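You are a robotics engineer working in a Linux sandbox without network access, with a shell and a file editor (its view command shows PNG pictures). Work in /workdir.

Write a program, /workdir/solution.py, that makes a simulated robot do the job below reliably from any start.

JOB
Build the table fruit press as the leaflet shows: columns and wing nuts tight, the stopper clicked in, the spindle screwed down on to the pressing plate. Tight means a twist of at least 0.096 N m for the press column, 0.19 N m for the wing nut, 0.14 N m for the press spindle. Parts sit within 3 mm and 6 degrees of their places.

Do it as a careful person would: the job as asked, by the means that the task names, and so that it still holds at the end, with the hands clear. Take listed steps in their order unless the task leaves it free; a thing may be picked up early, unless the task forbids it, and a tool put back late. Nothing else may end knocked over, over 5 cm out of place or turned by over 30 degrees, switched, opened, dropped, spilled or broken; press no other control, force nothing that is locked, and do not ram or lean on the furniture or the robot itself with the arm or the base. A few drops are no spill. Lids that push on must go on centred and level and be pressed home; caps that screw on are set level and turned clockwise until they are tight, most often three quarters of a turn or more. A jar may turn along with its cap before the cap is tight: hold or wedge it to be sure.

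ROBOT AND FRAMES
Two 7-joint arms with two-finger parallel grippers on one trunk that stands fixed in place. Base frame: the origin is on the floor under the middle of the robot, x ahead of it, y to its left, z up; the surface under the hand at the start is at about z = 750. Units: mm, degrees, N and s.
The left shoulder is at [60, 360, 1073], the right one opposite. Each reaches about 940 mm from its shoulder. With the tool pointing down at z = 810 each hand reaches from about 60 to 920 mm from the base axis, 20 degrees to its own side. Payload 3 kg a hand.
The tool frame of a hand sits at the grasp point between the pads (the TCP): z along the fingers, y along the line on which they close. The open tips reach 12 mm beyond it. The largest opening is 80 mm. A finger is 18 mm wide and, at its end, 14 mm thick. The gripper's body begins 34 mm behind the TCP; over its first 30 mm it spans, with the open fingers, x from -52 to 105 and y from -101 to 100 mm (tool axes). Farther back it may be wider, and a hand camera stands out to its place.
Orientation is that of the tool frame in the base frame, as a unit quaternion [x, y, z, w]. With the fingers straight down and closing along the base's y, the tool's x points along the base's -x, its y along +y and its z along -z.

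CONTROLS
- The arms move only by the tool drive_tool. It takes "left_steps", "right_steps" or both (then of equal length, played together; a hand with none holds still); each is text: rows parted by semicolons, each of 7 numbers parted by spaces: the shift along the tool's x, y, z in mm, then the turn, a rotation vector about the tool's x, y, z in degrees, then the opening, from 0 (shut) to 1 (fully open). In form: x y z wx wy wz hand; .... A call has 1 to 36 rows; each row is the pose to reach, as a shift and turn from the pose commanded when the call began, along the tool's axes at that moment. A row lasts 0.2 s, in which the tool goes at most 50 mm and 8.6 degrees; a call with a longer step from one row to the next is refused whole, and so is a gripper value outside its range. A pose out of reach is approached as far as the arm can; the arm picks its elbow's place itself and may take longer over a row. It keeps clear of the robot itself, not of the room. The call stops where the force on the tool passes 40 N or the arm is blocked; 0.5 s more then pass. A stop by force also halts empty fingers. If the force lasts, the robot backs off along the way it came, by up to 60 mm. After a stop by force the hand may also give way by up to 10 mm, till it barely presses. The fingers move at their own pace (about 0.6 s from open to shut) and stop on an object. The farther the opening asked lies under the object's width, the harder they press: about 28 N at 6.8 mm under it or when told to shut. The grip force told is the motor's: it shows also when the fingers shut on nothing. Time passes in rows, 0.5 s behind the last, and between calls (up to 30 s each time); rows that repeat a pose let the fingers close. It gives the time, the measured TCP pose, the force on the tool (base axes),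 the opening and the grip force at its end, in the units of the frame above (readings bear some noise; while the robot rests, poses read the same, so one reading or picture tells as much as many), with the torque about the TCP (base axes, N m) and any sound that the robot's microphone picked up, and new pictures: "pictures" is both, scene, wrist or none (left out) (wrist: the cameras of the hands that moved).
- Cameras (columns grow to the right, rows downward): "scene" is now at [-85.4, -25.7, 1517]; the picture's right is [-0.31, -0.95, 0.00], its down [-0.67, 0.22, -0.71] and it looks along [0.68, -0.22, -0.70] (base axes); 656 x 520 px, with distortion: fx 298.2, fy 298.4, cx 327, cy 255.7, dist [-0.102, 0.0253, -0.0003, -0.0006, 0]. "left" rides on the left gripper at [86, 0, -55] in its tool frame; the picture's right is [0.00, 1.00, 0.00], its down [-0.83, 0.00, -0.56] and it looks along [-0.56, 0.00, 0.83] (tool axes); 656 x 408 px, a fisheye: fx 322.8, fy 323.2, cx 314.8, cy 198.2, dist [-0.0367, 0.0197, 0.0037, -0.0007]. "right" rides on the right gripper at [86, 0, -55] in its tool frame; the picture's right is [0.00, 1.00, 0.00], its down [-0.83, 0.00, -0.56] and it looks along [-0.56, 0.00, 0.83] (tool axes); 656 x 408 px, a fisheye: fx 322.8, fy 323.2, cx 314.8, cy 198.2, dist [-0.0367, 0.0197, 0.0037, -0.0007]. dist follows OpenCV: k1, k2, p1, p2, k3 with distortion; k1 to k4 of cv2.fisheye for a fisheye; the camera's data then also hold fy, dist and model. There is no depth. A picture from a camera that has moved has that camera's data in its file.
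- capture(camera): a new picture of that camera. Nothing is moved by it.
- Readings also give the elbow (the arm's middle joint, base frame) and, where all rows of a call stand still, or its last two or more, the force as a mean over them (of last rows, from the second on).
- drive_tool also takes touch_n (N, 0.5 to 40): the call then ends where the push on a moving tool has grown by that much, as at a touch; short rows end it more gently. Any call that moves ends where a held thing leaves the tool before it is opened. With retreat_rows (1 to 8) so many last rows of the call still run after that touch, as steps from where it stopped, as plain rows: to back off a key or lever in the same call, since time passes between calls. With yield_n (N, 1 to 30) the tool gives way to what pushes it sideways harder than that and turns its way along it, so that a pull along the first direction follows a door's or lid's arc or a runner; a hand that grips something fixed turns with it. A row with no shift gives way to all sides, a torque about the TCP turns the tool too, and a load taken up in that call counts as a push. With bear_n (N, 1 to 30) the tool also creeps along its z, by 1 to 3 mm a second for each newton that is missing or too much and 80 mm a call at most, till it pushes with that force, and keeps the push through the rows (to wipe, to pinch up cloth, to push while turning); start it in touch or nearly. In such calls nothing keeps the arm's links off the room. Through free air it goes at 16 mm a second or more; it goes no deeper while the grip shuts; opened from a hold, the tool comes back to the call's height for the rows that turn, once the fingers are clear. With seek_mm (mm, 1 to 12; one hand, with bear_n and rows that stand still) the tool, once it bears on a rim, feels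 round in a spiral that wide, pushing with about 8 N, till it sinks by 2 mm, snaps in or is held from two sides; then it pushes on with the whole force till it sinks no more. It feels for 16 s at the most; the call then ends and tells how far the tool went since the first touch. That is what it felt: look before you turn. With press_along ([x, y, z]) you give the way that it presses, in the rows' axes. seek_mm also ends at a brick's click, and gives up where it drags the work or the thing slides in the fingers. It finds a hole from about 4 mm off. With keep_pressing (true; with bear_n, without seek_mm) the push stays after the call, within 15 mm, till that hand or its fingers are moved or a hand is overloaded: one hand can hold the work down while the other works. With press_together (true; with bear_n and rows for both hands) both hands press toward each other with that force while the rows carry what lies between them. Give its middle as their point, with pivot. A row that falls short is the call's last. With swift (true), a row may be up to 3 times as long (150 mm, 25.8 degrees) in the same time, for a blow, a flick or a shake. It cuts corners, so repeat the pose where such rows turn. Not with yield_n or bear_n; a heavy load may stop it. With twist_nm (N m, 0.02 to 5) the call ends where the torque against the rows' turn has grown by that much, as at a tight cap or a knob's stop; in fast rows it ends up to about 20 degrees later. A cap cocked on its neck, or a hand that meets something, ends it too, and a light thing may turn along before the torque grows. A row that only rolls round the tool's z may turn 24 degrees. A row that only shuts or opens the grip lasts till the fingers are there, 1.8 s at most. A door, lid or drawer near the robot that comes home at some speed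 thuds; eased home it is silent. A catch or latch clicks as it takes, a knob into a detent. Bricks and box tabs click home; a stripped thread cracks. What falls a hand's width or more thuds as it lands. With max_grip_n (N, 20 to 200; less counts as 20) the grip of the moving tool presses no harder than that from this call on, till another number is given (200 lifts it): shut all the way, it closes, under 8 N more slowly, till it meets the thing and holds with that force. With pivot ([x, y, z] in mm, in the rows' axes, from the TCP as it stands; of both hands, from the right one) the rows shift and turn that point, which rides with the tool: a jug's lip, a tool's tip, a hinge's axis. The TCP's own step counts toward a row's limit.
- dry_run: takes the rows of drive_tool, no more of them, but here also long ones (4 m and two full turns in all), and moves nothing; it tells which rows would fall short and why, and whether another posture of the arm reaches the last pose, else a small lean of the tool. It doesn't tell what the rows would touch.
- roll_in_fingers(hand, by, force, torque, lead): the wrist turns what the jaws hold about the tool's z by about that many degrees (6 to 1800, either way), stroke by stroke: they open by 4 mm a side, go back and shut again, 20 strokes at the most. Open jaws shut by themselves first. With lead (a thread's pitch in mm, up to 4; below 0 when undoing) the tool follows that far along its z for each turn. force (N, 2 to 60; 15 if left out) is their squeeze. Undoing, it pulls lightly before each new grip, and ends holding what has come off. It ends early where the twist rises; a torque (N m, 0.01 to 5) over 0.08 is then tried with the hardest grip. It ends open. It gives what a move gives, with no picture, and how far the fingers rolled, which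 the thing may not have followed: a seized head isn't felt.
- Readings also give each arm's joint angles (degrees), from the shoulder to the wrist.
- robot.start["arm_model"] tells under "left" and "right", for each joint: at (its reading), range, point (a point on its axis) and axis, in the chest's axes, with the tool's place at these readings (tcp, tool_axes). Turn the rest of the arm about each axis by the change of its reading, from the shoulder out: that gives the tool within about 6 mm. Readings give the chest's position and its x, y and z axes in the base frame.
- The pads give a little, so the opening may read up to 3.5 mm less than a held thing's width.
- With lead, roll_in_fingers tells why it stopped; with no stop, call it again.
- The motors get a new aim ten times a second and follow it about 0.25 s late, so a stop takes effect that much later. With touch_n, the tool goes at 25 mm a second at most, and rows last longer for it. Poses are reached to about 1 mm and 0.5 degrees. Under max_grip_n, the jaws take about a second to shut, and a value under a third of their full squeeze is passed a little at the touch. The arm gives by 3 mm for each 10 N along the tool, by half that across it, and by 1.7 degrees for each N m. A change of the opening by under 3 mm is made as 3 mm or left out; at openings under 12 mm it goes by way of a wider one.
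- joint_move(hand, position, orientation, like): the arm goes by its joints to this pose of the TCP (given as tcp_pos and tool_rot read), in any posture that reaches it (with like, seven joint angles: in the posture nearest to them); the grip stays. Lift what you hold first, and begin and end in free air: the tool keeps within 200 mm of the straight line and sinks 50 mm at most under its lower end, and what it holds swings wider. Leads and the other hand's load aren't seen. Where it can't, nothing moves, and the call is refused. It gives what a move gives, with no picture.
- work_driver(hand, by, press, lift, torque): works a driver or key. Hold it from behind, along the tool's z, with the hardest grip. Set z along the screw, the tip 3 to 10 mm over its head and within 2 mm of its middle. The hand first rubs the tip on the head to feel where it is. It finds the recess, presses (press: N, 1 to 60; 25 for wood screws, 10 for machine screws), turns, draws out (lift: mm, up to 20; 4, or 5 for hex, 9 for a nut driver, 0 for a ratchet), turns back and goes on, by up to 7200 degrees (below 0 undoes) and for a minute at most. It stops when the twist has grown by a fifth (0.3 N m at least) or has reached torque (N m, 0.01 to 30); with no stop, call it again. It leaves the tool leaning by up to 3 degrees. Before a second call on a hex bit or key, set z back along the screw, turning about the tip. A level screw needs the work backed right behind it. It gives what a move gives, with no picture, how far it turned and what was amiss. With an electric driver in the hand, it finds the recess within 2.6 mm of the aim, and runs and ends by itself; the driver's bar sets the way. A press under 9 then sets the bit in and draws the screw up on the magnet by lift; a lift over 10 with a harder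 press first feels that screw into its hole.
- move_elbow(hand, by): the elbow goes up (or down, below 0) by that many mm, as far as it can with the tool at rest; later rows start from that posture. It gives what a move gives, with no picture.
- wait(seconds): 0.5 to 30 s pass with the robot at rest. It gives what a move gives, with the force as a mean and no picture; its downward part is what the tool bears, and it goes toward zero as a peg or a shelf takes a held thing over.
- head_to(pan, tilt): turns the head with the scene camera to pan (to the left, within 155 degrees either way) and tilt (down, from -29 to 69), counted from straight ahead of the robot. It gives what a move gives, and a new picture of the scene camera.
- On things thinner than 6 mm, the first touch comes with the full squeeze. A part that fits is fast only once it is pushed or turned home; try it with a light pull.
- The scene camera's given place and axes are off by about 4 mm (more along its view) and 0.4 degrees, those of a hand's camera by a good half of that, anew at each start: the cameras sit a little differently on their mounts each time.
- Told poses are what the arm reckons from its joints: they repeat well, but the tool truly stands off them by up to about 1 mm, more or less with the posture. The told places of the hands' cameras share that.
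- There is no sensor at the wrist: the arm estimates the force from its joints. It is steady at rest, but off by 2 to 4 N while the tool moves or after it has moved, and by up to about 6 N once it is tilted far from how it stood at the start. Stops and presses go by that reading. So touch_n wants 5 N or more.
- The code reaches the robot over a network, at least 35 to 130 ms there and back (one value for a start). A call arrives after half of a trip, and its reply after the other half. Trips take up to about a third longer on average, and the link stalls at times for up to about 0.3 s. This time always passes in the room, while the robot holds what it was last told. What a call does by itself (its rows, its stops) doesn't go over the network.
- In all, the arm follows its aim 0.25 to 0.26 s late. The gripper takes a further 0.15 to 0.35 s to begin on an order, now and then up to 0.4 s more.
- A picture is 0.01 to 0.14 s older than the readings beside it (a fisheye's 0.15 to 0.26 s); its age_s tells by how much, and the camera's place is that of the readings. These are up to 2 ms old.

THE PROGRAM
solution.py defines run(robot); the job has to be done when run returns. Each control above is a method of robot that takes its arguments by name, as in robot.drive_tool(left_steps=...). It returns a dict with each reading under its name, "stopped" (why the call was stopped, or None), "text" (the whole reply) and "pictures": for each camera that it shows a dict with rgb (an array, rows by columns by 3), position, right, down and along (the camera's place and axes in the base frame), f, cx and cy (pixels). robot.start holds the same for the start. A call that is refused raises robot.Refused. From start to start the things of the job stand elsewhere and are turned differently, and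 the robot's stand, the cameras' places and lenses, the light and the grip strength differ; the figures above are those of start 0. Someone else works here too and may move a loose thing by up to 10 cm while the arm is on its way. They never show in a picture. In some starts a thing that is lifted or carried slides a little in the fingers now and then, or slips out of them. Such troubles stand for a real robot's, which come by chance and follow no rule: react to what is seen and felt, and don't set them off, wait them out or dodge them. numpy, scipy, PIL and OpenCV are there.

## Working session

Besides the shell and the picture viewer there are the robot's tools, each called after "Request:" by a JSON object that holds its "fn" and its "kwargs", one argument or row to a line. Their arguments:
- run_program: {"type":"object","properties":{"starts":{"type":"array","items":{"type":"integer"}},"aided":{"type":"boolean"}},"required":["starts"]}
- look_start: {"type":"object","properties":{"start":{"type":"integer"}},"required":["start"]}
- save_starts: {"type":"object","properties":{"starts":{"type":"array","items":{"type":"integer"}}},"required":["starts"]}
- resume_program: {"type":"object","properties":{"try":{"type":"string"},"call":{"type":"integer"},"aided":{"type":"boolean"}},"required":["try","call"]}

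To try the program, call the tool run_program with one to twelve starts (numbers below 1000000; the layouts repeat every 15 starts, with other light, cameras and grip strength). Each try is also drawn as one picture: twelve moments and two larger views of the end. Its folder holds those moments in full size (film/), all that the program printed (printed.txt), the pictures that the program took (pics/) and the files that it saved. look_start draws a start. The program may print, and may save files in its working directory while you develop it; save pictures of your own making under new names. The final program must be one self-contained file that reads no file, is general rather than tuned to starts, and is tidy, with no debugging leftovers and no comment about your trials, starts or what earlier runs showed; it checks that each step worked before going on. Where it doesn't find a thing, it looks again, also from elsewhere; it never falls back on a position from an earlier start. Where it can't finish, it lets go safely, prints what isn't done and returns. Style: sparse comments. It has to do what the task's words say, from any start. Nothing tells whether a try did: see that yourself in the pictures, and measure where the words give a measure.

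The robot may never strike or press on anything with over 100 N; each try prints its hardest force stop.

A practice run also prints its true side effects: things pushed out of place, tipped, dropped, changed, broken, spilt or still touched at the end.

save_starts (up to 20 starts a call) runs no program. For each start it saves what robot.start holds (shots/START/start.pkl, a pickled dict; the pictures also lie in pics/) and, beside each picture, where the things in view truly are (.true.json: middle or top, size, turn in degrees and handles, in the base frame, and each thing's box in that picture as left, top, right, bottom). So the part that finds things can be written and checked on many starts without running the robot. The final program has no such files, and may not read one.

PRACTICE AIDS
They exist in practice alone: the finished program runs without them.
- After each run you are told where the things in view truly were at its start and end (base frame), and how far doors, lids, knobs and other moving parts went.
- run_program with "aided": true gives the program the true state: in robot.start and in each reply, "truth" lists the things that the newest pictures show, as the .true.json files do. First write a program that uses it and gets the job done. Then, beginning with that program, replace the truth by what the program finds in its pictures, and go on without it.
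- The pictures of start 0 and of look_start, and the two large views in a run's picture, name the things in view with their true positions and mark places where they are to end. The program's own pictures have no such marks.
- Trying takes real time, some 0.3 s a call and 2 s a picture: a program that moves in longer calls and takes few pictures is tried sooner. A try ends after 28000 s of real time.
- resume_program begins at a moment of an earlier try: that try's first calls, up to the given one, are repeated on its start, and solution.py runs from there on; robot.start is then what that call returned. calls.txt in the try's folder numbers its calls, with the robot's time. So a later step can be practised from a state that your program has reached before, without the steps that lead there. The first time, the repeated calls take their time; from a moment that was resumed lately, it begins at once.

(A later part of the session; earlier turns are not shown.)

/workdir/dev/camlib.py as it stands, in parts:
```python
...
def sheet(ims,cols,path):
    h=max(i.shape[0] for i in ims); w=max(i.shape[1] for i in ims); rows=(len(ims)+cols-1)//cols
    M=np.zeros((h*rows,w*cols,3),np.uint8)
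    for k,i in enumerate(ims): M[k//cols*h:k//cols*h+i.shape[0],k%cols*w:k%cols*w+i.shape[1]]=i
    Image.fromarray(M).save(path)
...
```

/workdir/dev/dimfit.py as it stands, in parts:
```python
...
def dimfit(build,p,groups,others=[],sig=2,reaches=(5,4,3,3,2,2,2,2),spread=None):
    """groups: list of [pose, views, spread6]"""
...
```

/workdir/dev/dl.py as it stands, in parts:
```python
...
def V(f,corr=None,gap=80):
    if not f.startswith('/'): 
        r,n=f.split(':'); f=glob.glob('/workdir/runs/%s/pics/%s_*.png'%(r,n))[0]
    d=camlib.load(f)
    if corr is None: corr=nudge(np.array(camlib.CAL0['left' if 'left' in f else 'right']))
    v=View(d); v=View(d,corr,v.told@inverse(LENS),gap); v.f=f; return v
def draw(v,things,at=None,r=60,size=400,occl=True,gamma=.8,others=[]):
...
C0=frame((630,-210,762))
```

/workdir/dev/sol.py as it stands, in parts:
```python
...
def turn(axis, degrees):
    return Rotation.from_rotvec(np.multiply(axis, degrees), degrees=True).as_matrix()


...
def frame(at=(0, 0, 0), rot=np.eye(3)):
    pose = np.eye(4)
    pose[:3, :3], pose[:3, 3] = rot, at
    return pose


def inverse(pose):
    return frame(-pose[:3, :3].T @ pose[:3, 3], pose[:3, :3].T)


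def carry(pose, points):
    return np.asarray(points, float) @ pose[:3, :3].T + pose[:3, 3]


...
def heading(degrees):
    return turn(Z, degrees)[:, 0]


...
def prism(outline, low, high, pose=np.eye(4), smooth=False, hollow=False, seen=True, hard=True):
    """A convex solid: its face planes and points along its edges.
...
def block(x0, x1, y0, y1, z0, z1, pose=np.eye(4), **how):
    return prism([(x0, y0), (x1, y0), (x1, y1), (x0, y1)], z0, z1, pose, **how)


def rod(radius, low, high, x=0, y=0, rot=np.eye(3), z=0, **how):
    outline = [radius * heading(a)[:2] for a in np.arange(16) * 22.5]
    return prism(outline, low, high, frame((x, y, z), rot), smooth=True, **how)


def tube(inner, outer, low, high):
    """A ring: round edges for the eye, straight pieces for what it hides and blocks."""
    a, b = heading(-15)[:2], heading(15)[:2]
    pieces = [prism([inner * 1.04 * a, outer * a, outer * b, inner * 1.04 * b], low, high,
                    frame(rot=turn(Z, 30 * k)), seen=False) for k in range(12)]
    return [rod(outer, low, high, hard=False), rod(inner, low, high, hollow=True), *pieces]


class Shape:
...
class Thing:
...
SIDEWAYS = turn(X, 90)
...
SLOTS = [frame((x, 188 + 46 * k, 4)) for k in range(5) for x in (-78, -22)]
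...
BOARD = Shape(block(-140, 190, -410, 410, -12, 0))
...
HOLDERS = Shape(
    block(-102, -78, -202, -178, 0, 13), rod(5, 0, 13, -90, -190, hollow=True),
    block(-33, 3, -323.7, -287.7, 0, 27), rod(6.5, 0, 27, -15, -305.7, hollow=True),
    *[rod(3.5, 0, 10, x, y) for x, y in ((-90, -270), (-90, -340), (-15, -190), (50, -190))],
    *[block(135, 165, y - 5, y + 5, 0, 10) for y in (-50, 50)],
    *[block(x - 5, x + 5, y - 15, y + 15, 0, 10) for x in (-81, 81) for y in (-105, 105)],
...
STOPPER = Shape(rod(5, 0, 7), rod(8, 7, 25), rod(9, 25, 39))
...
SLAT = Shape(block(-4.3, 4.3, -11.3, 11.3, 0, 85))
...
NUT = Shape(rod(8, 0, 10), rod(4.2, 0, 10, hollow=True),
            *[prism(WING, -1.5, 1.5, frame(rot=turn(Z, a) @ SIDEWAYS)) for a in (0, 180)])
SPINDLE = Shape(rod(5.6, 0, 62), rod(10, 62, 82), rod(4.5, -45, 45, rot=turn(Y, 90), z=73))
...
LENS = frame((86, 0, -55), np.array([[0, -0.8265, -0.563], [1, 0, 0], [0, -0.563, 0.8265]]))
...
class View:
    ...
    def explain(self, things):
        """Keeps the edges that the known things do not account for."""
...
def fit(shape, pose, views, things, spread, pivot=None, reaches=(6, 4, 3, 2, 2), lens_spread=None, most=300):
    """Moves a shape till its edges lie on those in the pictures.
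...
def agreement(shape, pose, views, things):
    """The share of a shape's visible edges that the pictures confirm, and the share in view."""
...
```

View /workdir/v.png

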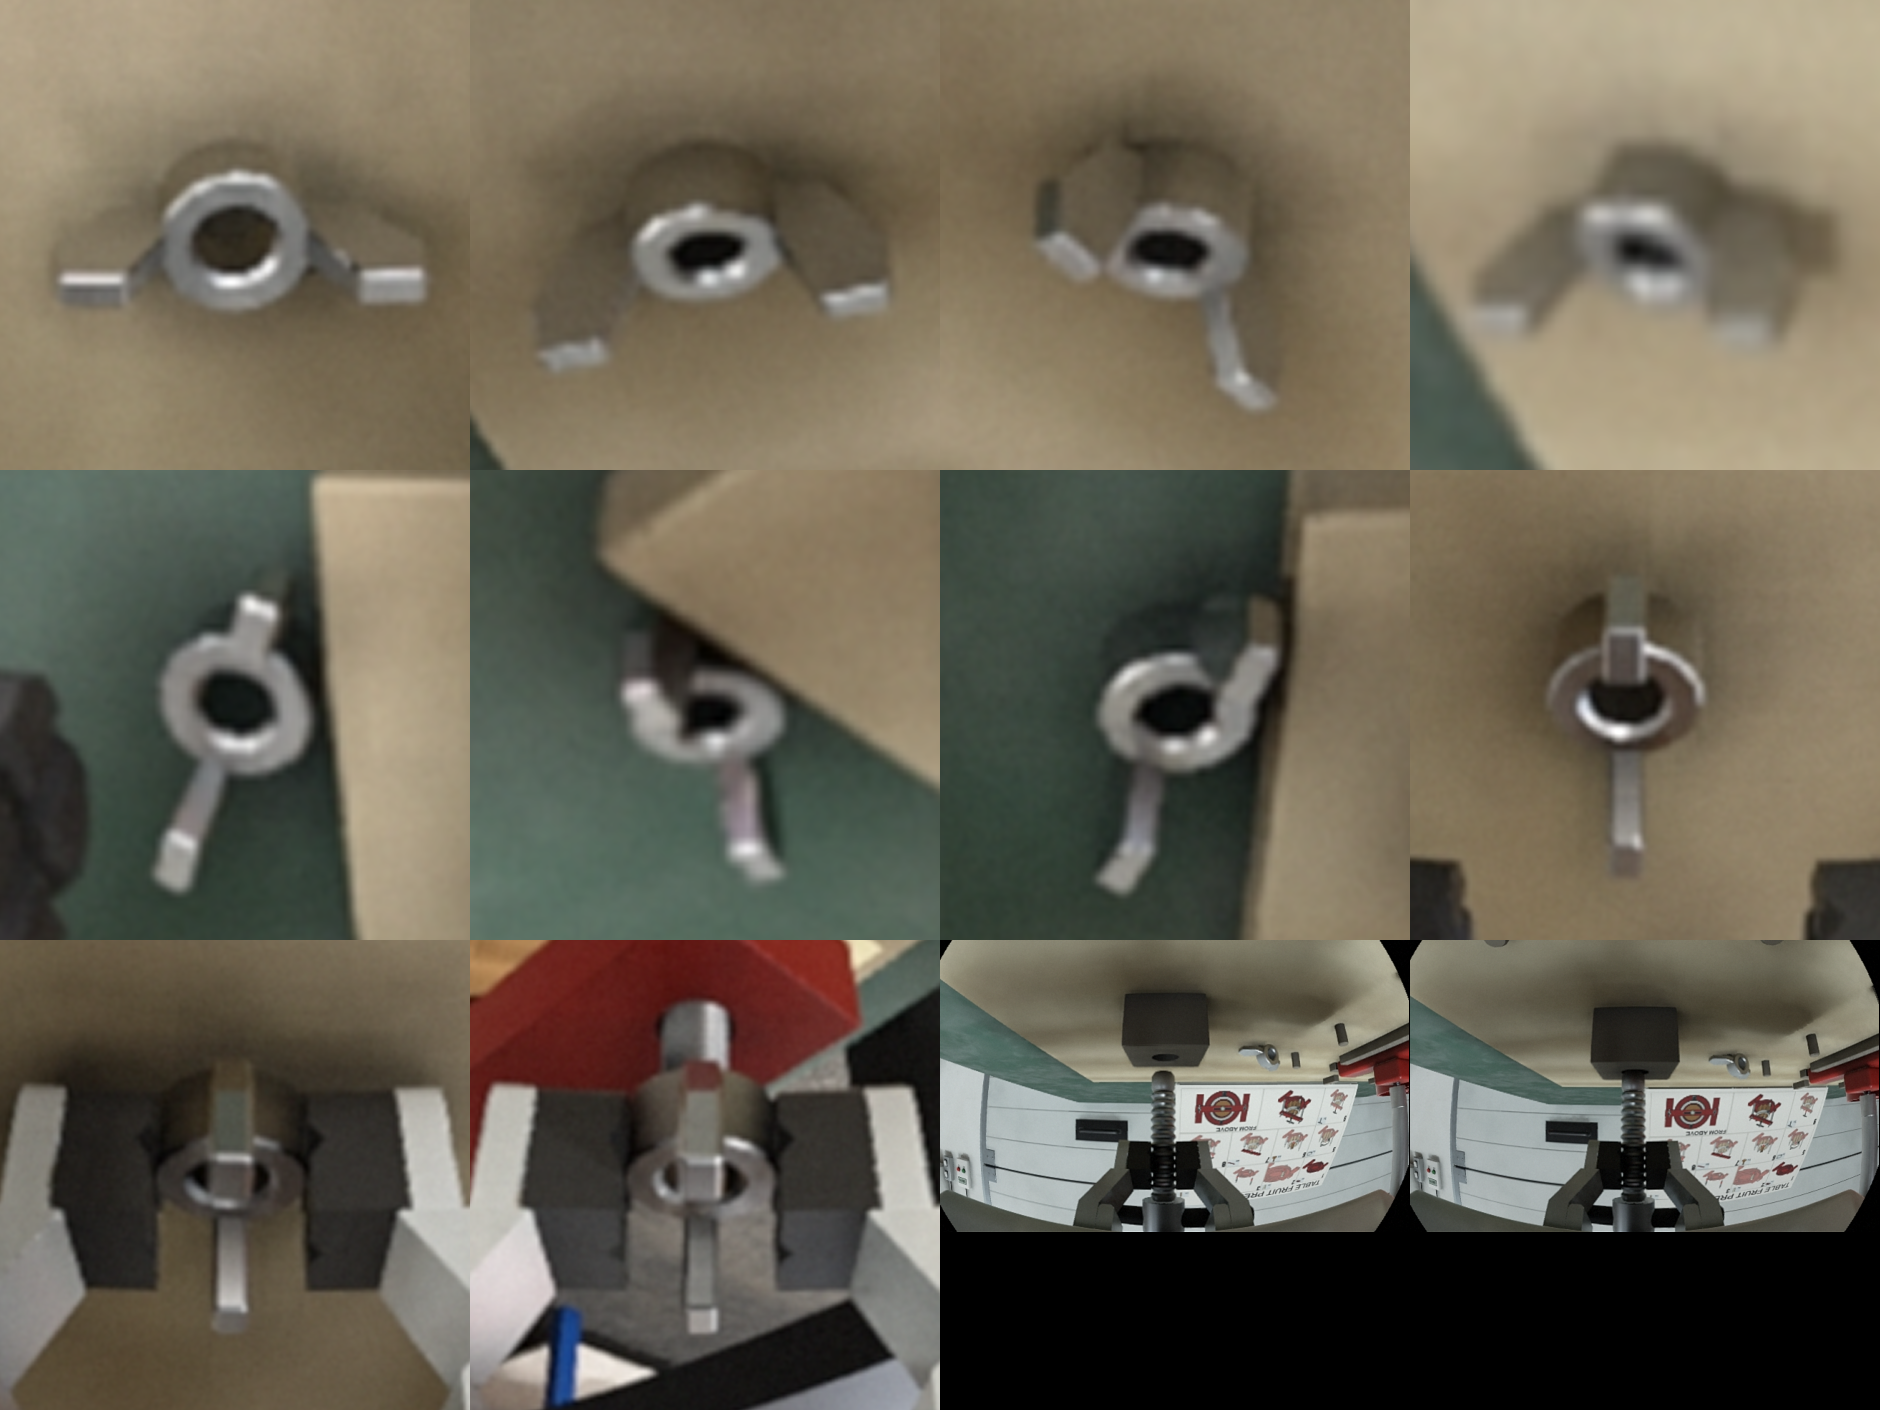

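```bash
cd /workdir && cat > dev/t4.py <<'E'
from dimfit import *
def nut(r,h,ri,t,a0,b0,a1,b1,a2,b2,a3,b3,a4,b4):
    W=[(7,b0),(a1,b1),(a2,b2),(a3,b3),(7,b4)]
    return Shape(rod(r, 0, h), rod(ri, 0, h, hollow=True),
            *[prism(W, -t, t, frame(rot=turn(Z, a) @ SIDEWAYS)) for a in (0, 180)])
g1=[V('003_start0:%03d'%n) for n in (44,46,47)]+[V('010_start0:070')]
g2=[V('003_start0:%03d'%n) for n in (37,39,40)]
sp=np.array([2,2,.5,.01,.01,10])
N,P=dimfit(nut,dict(r=8,h=10,ri=4.2,t=1.6,a0=7,b0=1.5,a1=19,b1=11,a2=18,b2=20,a3=12,b3=19,a4=7,b4=9),
  [[frame((706,-578,762),turn(Z,90)),g1,sp],[frame((519,-632,750),turn(Z,20)),g2,sp]],[Thing('b',BOARD,C0)],reaches=(7,6,5,4,3,3,3,3,2,2,2))
print(P)
ims=[draw(v,[Thing('n',N,p)],carry(p,N.middle),24,470,others=[Thing('b',BOARD,C0)]) for g,p in zip((g1,g2),P) for v in g]
sheet(ims,4,'/workdir/v.png')
E
python dev/t4.py
```

```text
r=8.30(0.04) h=10.58(0.16) ri=4.27(0.06) t=1.16(0.05) a0=7.00(1.00) b0=1.60(0.30) a1=20.51(0.19) b1=11.45(0.34) a2=18.90(0.13) b2=20.00(0.24) a3=11.75(0.13) b3=19.65(0.21) a4=7.00(1.00) b4=9.30(0.40)
[[-0.88 -0.63  0.41 -0.   -0.   -1.25]
 [-1.14  0.54 -0.12 -0.   -0.    2.4 ]]
[array([[   0.02,   -1.  ,   -0.  ,  705.12],
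       [   1.  ,    0.02,    0.  , -578.63],
       [  -0.  ,   -0.  ,    1.  ,  762.41],
       [   0.  ,    0.  ,    0.  ,    1.  ]]), array([[   0.92,   -0.38,   -0.  ,  517.86],
       [   0.38,    0.92,    0.  , -631.46],
       [   0.  ,   -0.  ,    1.  ,  749.88],
       [   0.  ,    0.  ,    0.  ,    1.  ]])]
```

View /workdir/v.png

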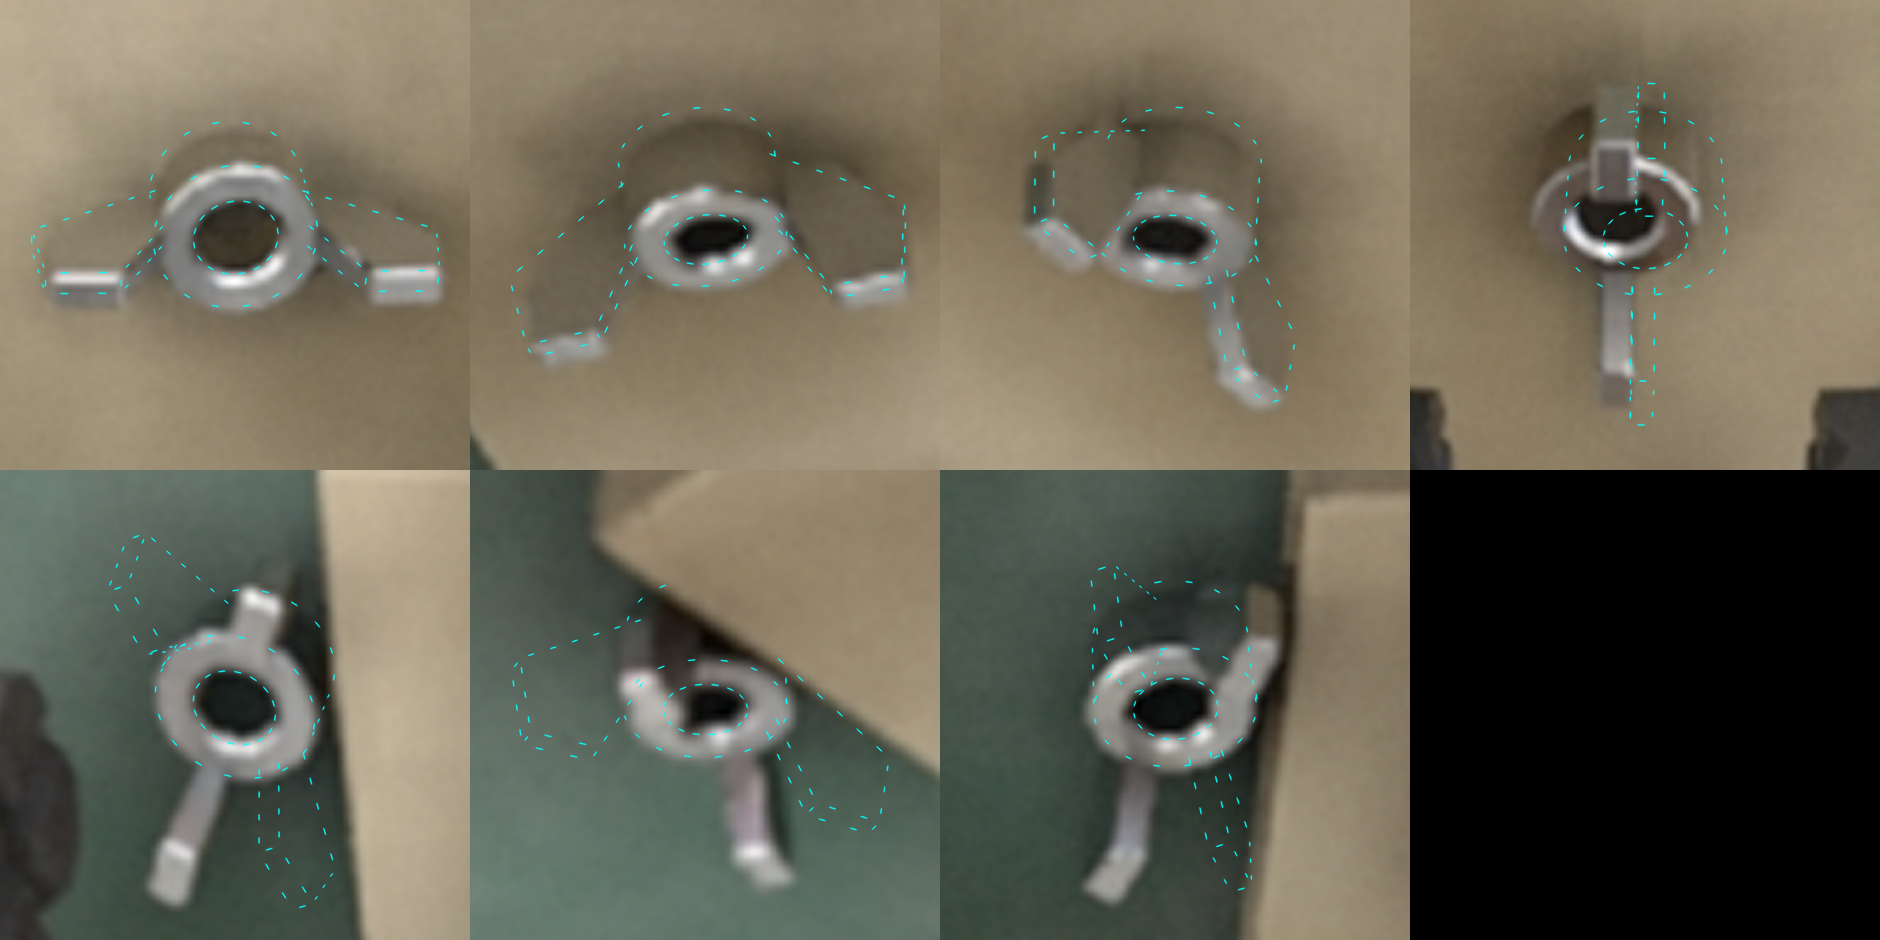

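```bash
cd /workdir && sed -n 66,76p runs/010_start0/calls.txt | cut -c1-260; cat runs/010_start0/pics/070_right.json | head -c 700; echo; cat > dev/t5.py <<'E'
from dimfit import *
v=V('010_start0:070')
T=[Thing('b',BOARD,C0),Thing('h',HOLDERS,C0),Thing('n',NUT,frame((705.1,-578.6,762),turn(Z,90)))]
a=draw(v,T+v.hand,None,size=816)
v=V('010_start0:073',gap=15.5)
b=draw(v,T+v.hand,None,size=816)
sheet([a,b],1,'/workdir/v.png')
E
python dev/t5.py
```

```text
66 110.3 s drive_tool
67 111.3 s drive_tool
68 112.8 s drive_tool
69 113.8 s drive_tool
70 118.7 s drive_tool
71 121.2 s drive_tool
72 123.1 s drive_tool
73 124.1 s drive_tool
74 125.2 s drive_tool
75 126.4 s drive_tool
76 128.2 s drive_tool
{"position": [706.2, -664.5, 864.6], "right": [-1.0, -0.0004, -0.0004], "down": [-0.0006, 0.8258, 0.5638], "along": [0.0001, 0.5638, -0.8258], "f": 322.8, "cx": 314.8, "cy": 198.2, "fy": 323.2, "dist": [-0.0367, 0.0197, 0.0037, -0.0007], "model": "fisheye", "age_s": 0.232}
```

View /workdir/v.png

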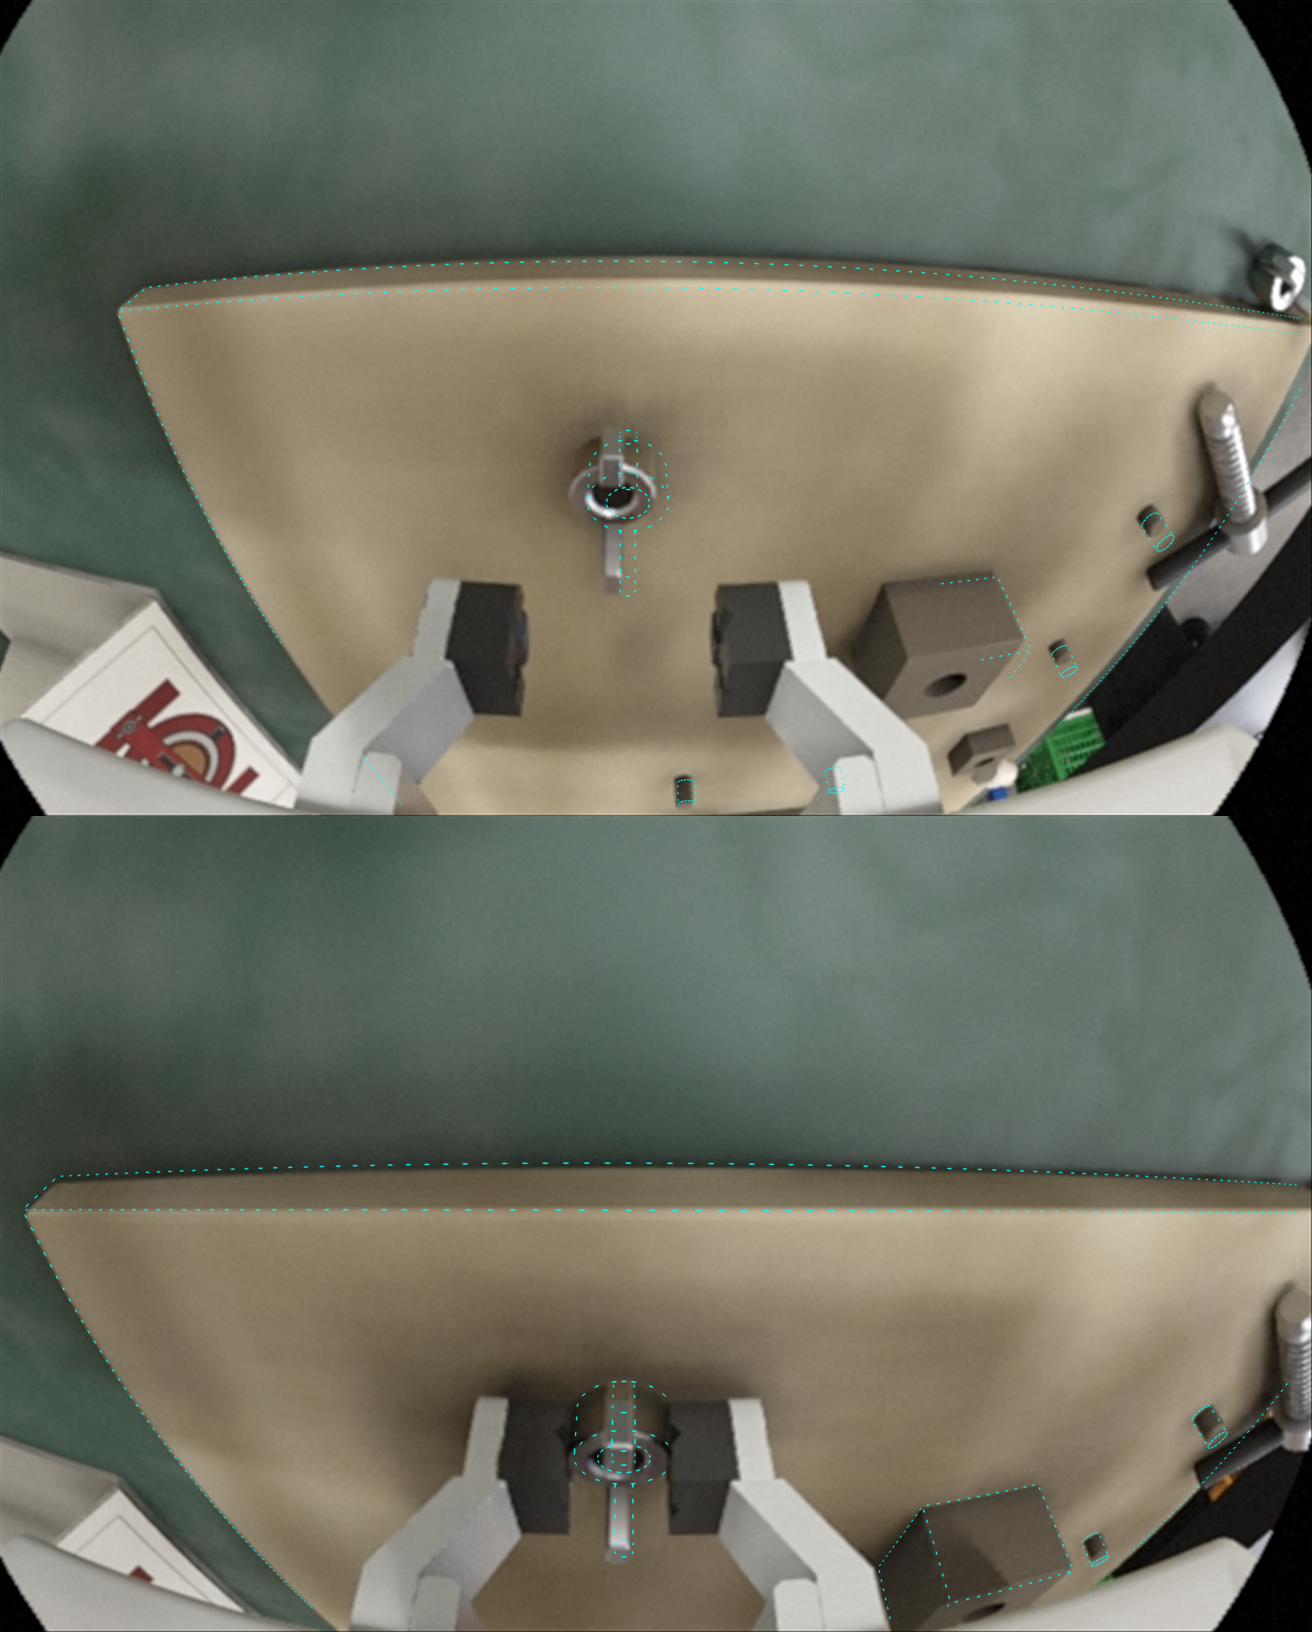

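```bash
cd /workdir && cat > dev/t4.py <<'E'
from dimfit import *
def nut(r,h,ri,t,b0,a1,b1,a2,b2,a3,b3,b4):
    W=[(7,b0),(a1,b1),(a2,b2),(a3,b3),(7,b4)]
    return Shape(rod(r, 0, h), rod(ri, 0, h, hollow=True),
            *[prism(W, -t, t, frame(rot=turn(Z, a) @ SIDEWAYS)) for a in (0, 180)])
g1=[V('003_start0:%03d'%n) for n in (44,46,47)]
g2=[V('003_start0:%03d'%n) for n in (37,39,40)]
g3=[V('010_start0:073',gap=15.5)]
sp=np.array([2,2,.5,.01,.01,10])
Bd=[Thing('b',BOARD,C0)]
N,P=dimfit(nut,dict(r=8,h=10.5,ri=4.2,t=1.6,b0=1.5,a1=19,b1=13,a2=18.5,b2=20.5,a3=12,b3=20.5,b4=9),
  [[frame((705.1,-578.6,762),turn(Z,90)),g1,sp],[frame((518,-631.5,750),turn(Z,-20)),g2,sp],[frame((705.5,-578.6,762),turn(Z,90)),g3,sp]],Bd,reaches=(4,3,3,3,3,2,2,2),sig=.7)
ims=[draw(v,[Thing('n',N,p)],carry(p,N.middle),24,390,others=Bd) for g,p in zip((g1,g2,g3),P) for v in g]
def stop(r0,h0,r1,h1,r2,h2): return Shape(rod(r0, 0, h0), rod(r1, h0, h1), rod(r2, h1, h2))
g=[V('003_start0:%03d'%n) for n in (29,33)]
best=None
R=turn(Z,-148)@turn(X,85)
for yaw in (-148,):
  for a in (0,90,180,270):
    R=turn(Z,yaw+a)@turn(Y,85); p=frame(np.array([513,-365,770])-R@[0,0,19.5],R)
    g[0].explain(Bd); print(a,agreement(STOPPER,fit(STOPPER,p,g,Bd,np.ones(6)*2),g[:1],Bd))
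    s=agreement(STOPPER,fit(STOPPER,p,g,Bd,np.ones(6)*2),g[:1],Bd)[0]
    if best is None or s>best[0]: best=(s,p)
S,P=dimfit(stop,dict(r0=5,h0=7,r1=8,h1=25,r2=9,h2=39),[[best[1],g,np.array([2,2,.3,2,2,5])]],Bd); print(P)
ims+=[draw(v,[Thing('n',S,P[0])],carry(P[0],S.middle),28,390,others=Bd) for v in g]
def spin(r0,h0,r1,h1,r2,l,z): return Shape(rod(r0, 0, h0), rod(r1, h0, h1), rod(r2, -l, l, rot=turn(Y, 90), z=z))
g=[V('003_start0:%03d'%n) for n in (37,39,40,29,51)]
s=heading(-42); R=np.array([np.cross(Z,s),np.cross(-s,np.cross(Z,s)),-s]).T
p=frame(np.array([491.8,-548.4,771])+73*s,R)
p=fit(SPINDLE,p,g,Bd,np.ones(6)*5,reaches=(12,10,8,6,4,3))
S,P=dimfit(spin,dict(r0=5.6,h0=62,r1=10,h1=82,r2=4.5,l=45,z=73),[[p,g,np.array([2,2,1,2,2,5])]],Bd,reaches=(6,5,4,3,3,2,2)); print(P)
ims+=[draw(v,[Thing('n',S,P[0])],carry(P[0],S.middle),58,390,others=Bd) for v in g]
sheet(ims,5,'/workdir/v.png')
E
python dev/t4.py
```

```text
r=8.44(0.04) h=10.13(0.10) ri=3.95(0.06) t=1.78(0.04) b0=1.55(0.27) a1=19.37(0.16) b1=12.96(0.19) a2=18.65(0.11) b2=20.45(0.13) a3=11.94(0.11) b3=20.15(0.13) b4=8.89(0.24)
[[ 1.02  0.3   0.06  0.   -0.    0.3 ]
 [ 0.21 -0.15 -0.2   0.    0.   -2.08]
 [ 0.13  0.3   0.05  0.   -0.   -0.25]]
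0 (np.float64(0.022322159549113964), np.float64(353.4080635890877))
90 (np.float64(0.14445324607500862), np.float64(362.2215853883724))
180 (np.float64(0.10361650364258591), np.float64(404.6174112744104))
270 (np.float64(0.04121441719604577), np.float64(367.17970261756005))
r0=4.81(0.15) h0=7.85(0.18) r1=7.47(0.09) h1=25.40(0.17) r2=7.42(0.11) h2=39.00(0.19)
[[ 0.69  0.19  0.04 -0.36 -0.23  3.66]]
[array([[   0.05,    0.81,    0.58,  502.37],
       [  -0.08,    0.58,   -0.81, -349.04],
       [  -1.  ,   -0.  ,    0.09,  768.19],
       [   0.  ,    0.  ,    0.  ,    1.  ]])]
r0=4.48(0.05) h0=62.15(0.34) r1=8.67(0.07) h1=81.07(0.34) r2=4.81(0.03) l=43.29(0.11) z=72.31(0.33)
[[-1.12  0.02 -0.21  0.43  1.71 -0.71]]
[array([[   0.65,   -0.12,   -0.75,  545.39],
       [   0.74,   -0.08,    0.66, -595.98],
       [  -0.14,   -0.99,    0.04,  769.89],
       [   0.  ,    0.  ,    0.  ,    1.  ]])]
```

View /workdir/v.png

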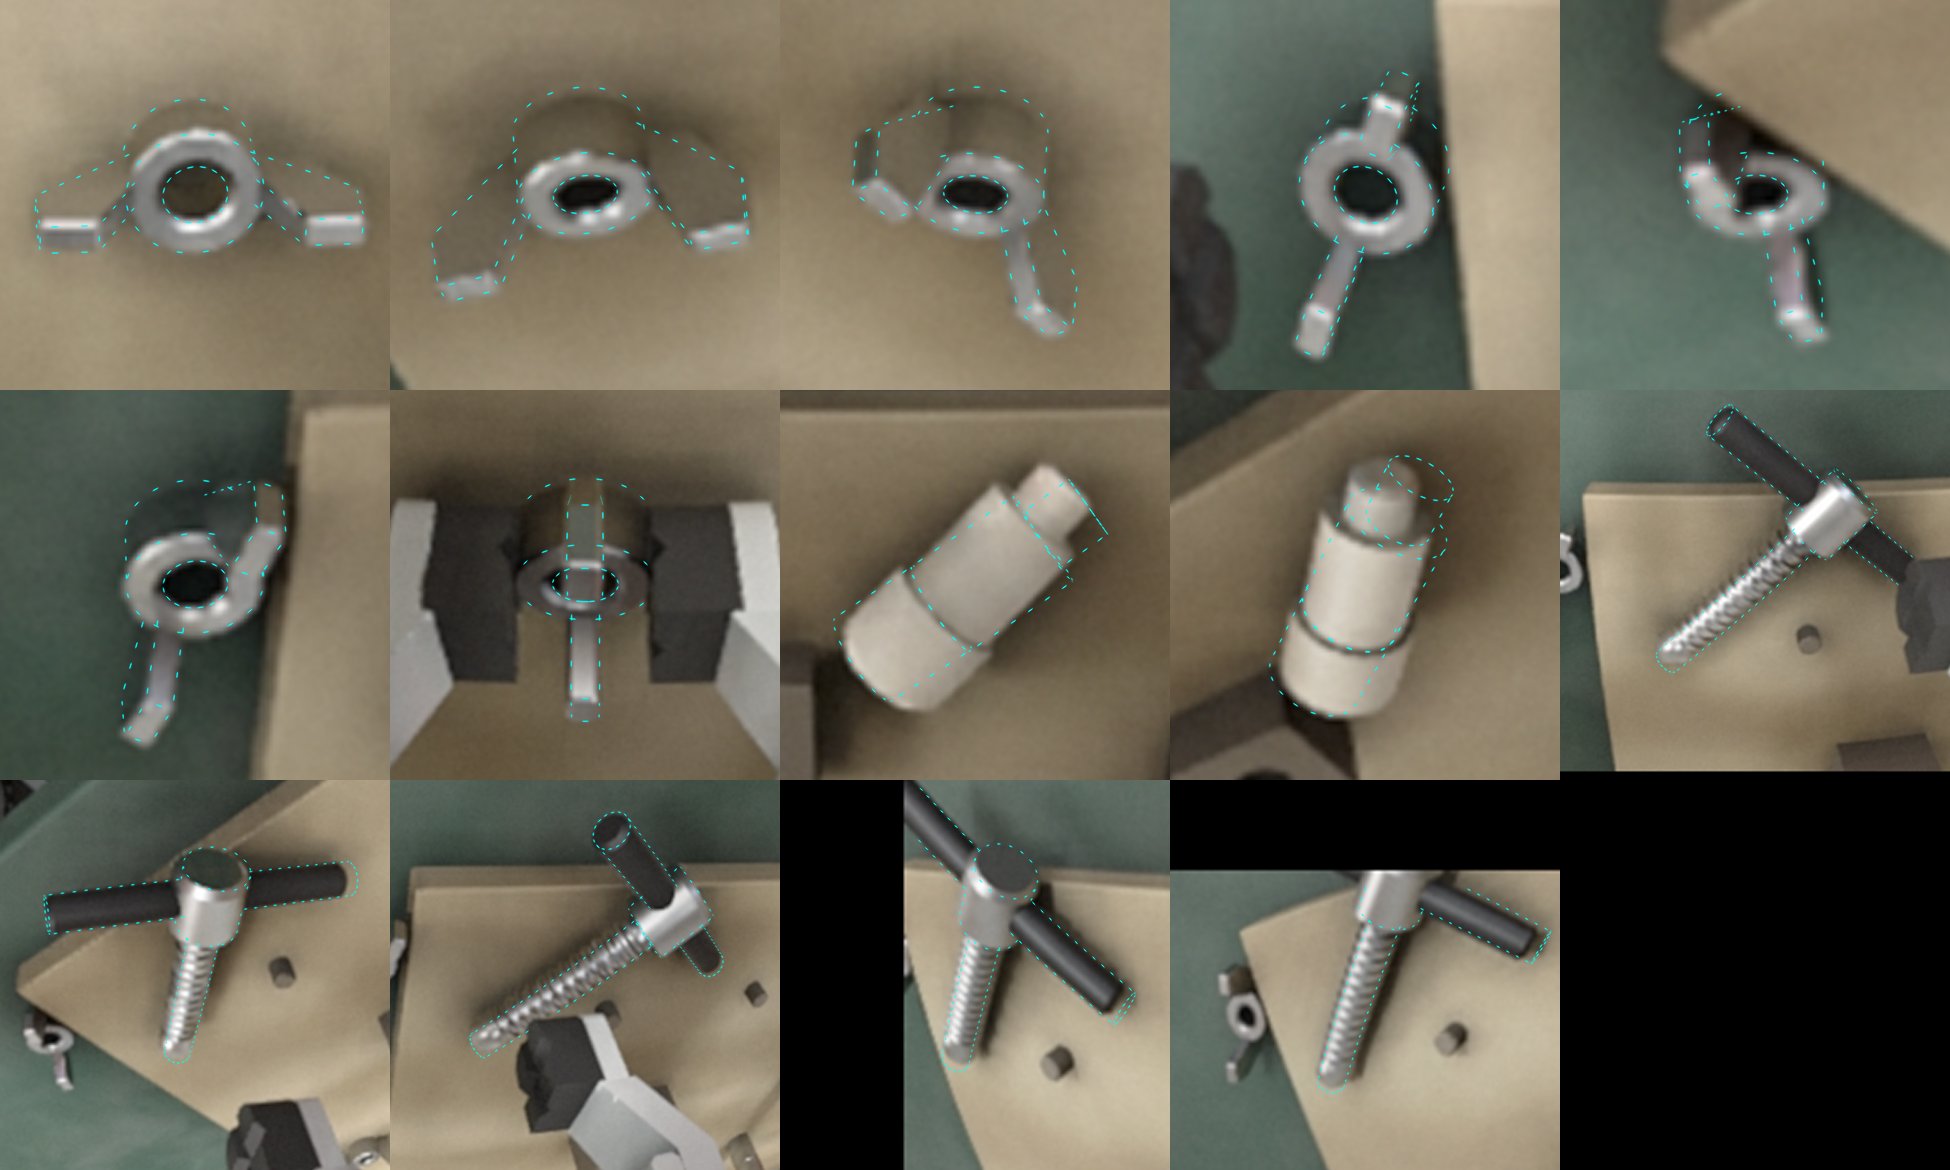

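```bash
cd /workdir && cat > dev/t4.py <<'E'
from dimfit import *
Bd=[Thing('b',BOARD,C0)]
ims=[]
def stop(r0,h0,r1,h1,r2,h2): return Shape(rod(r0, 0, h0), rod(r1, h0, h1), rod(r2, h1, h2))
g=[V('003_start0:%03d'%n) for n in (29,33)]
R=turn(Z,-44)@turn(Y,85); p=frame(np.array([513,-365,770])-R@[0,0,19.5],R)
S,P=dimfit(stop,dict(r0=5,h0=7,r1=8,h1=25,r2=9,h2=39),[[p,g,np.array([2,2,.3,2,2,5])]],Bd,reaches=(8,6,5,4,3,3,2,2)); print(P)
ims+=[draw(v,[Thing('n',S,P[0])],carry(P[0],S.middle),28,390,others=Bd) for v in g]
def spin(r0,h0,r1,h1,r2,l,z): return Shape(rod(r0, 0, h0), rod(r1, h0, h1), rod(r2, -l, l, rot=turn(Y, 90), z=z))
g=[V('003_start0:%03d'%n) for n in (37,39,40)]
p=np.array([[0.65,-0.12,-0.75,545.39],[0.74,-0.08,0.66,-595.98],[-0.14,-0.99,0.04,769.89],[0,0,0,1]]); p[:3,:3]=Rotation.from_matrix(p[:3,:3]).as_matrix()
S,P=dimfit(spin,dict(r0=5,h0=60,r1=9.5,h1=80,r2=4.7,l=41,z=71),[[p,g,np.array([2,2,1,2,2,5])]],Bd,reaches=(4,4,3,3,2,2)); print(P)
ims+=[draw(v,[Thing('n',S,P[0])],carry(P[0],S.middle),50,390,others=Bd) for v in g]
for n in (95,96,101,103):
    v=V('010_start0:%03d'%n,gap=12); ims.append(draw(v,[],carry(v.told@inverse(LENS),[0,0,15]),50,390))
def hoop(ri,ro,h,l,w,l0,l1): return Shape(*tube(ri, ro, 0, h), block(ro, l, -w, w, l0, l1), block(-l, -ro, -w, w, l0, l1))
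g=[V('003_start0:%03d'%n) for n in (59,61,62)]
S,P=dimfit(hoop,dict(ri=46.5,ro=60,h=19,l=78,w=6.8,l0=0,l1=19),[[frame((763,124,762),turn(Z,-43)),g,np.array([2,2,.1,.1,.1,2])]],Bd)
ims+=[draw(v,[Thing('n',S,P[0])],carry(P[0],S.middle),85,390,others=Bd) for v in g]
def rack(x0,x1,y0,y1,h,w,l): return Shape(block(x0, x1, y0, y1, 0, h),*[block(-w, w, -l, l, h-6, h-4, slot, hollow=True) for slot in SLOTS])
g=[V('003_start0:%03d'%n) for n in (66,67,71)]
sl=[Thing('s',SLAT,C0@s) for s in SLOTS]
S,P=dimfit(rack,dict(x0=-90,x1=-10,y0=170,y1=390,h=16,w=4.8,l=11.8),[[C0,g,np.array([.01,.01,.01,.01,.01,.01])]],Bd+sl)
ims+=[draw(v,[Thing('n',S,P[0])]+sl,carry(P[0],S.middle),125,390,others=Bd) for v in g]
def slat(w,l,h): return Shape(*[block(-w,w,-l,l,0,h,s) for s in SLOTS])
dimfit(slat,dict(w=4.3,l=11.3,h=85),[[C0,g,np.array([1,1,.01,.01,.01,.3])]],Bd+[Thing('n',S,C0)])
g=[V('003_start0:%03d'%n) for n in (51,55,17,21)]
def plate(r,h,r2,h2): return Shape(rod(r,0,h),rod(r2,h,h2))
dimfit(plate,dict(r=40.5,h=12,r2=14,h2=99),[[frame((792,-420,762)),g,np.array([1,1,.01,.01,.01,.01])]],Bd)
sheet(ims,5,'/workdir/v.png')
E
python dev/t4.py
```

```text
r0=4.65(0.08) h0=6.21(0.15) r1=7.60(0.05) h1=24.42(0.14) r2=9.13(0.07) h2=37.65(0.18)
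[[ 0.57 -0.42  0.    0.89  1.14  2.99]]
[array([[   0.05,    0.66,    0.75,  498.91],
       [  -0.04,    0.75,   -0.65, -352.63],
       [  -1.  ,   -0.  ,    0.06,  768.78],
       [   0.  ,    0.  ,    0.  ,    1.  ]])]
r0=3.69(0.06) h0=60.15(0.31) r1=9.98(0.06) h1=78.56(0.29) r2=4.79(0.03) l=40.73(0.12) z=71.93(0.29)
[[-0.95 -0.56  0.51 -0.05 -0.59  0.29]]
[array([[   0.65,   -0.11,   -0.75,  544.58],
       [   0.75,   -0.08,    0.66, -596.39],
       [  -0.13,   -0.99,    0.03,  770.73],
       [   0.  ,    0.  ,    0.  ,    1.  ]])]
ri=46.40(0.04) ro=58.15(0.04) h=18.64(0.07) l=76.68(0.11) w=6.47(0.06) l0=-0.13(0.42) l1=18.99(0.13)
[[-0.29 -0.41 -0.    0.04 -0.    0.07]]
x0=-89.22(0.03) x1=-10.40(0.10) y0=169.58(0.15) y1=389.81(0.07) h=17.44(0.05) w=4.74(0.06) l=12.12(0.09)
[[ 0. -0.  0.  0.  0. -0.]]
w=4.25(0.02) l=11.60(0.02) h=83.24(0.03)
[[ 0.12 -0.21 -0.   -0.    0.   -0.16]]
r=40.61(0.06) h=11.75(0.13) r2=14.02(0.05) h2=98.19(0.11)
[[0.26 0.16 0.   0.   0.   0.  ]]
```

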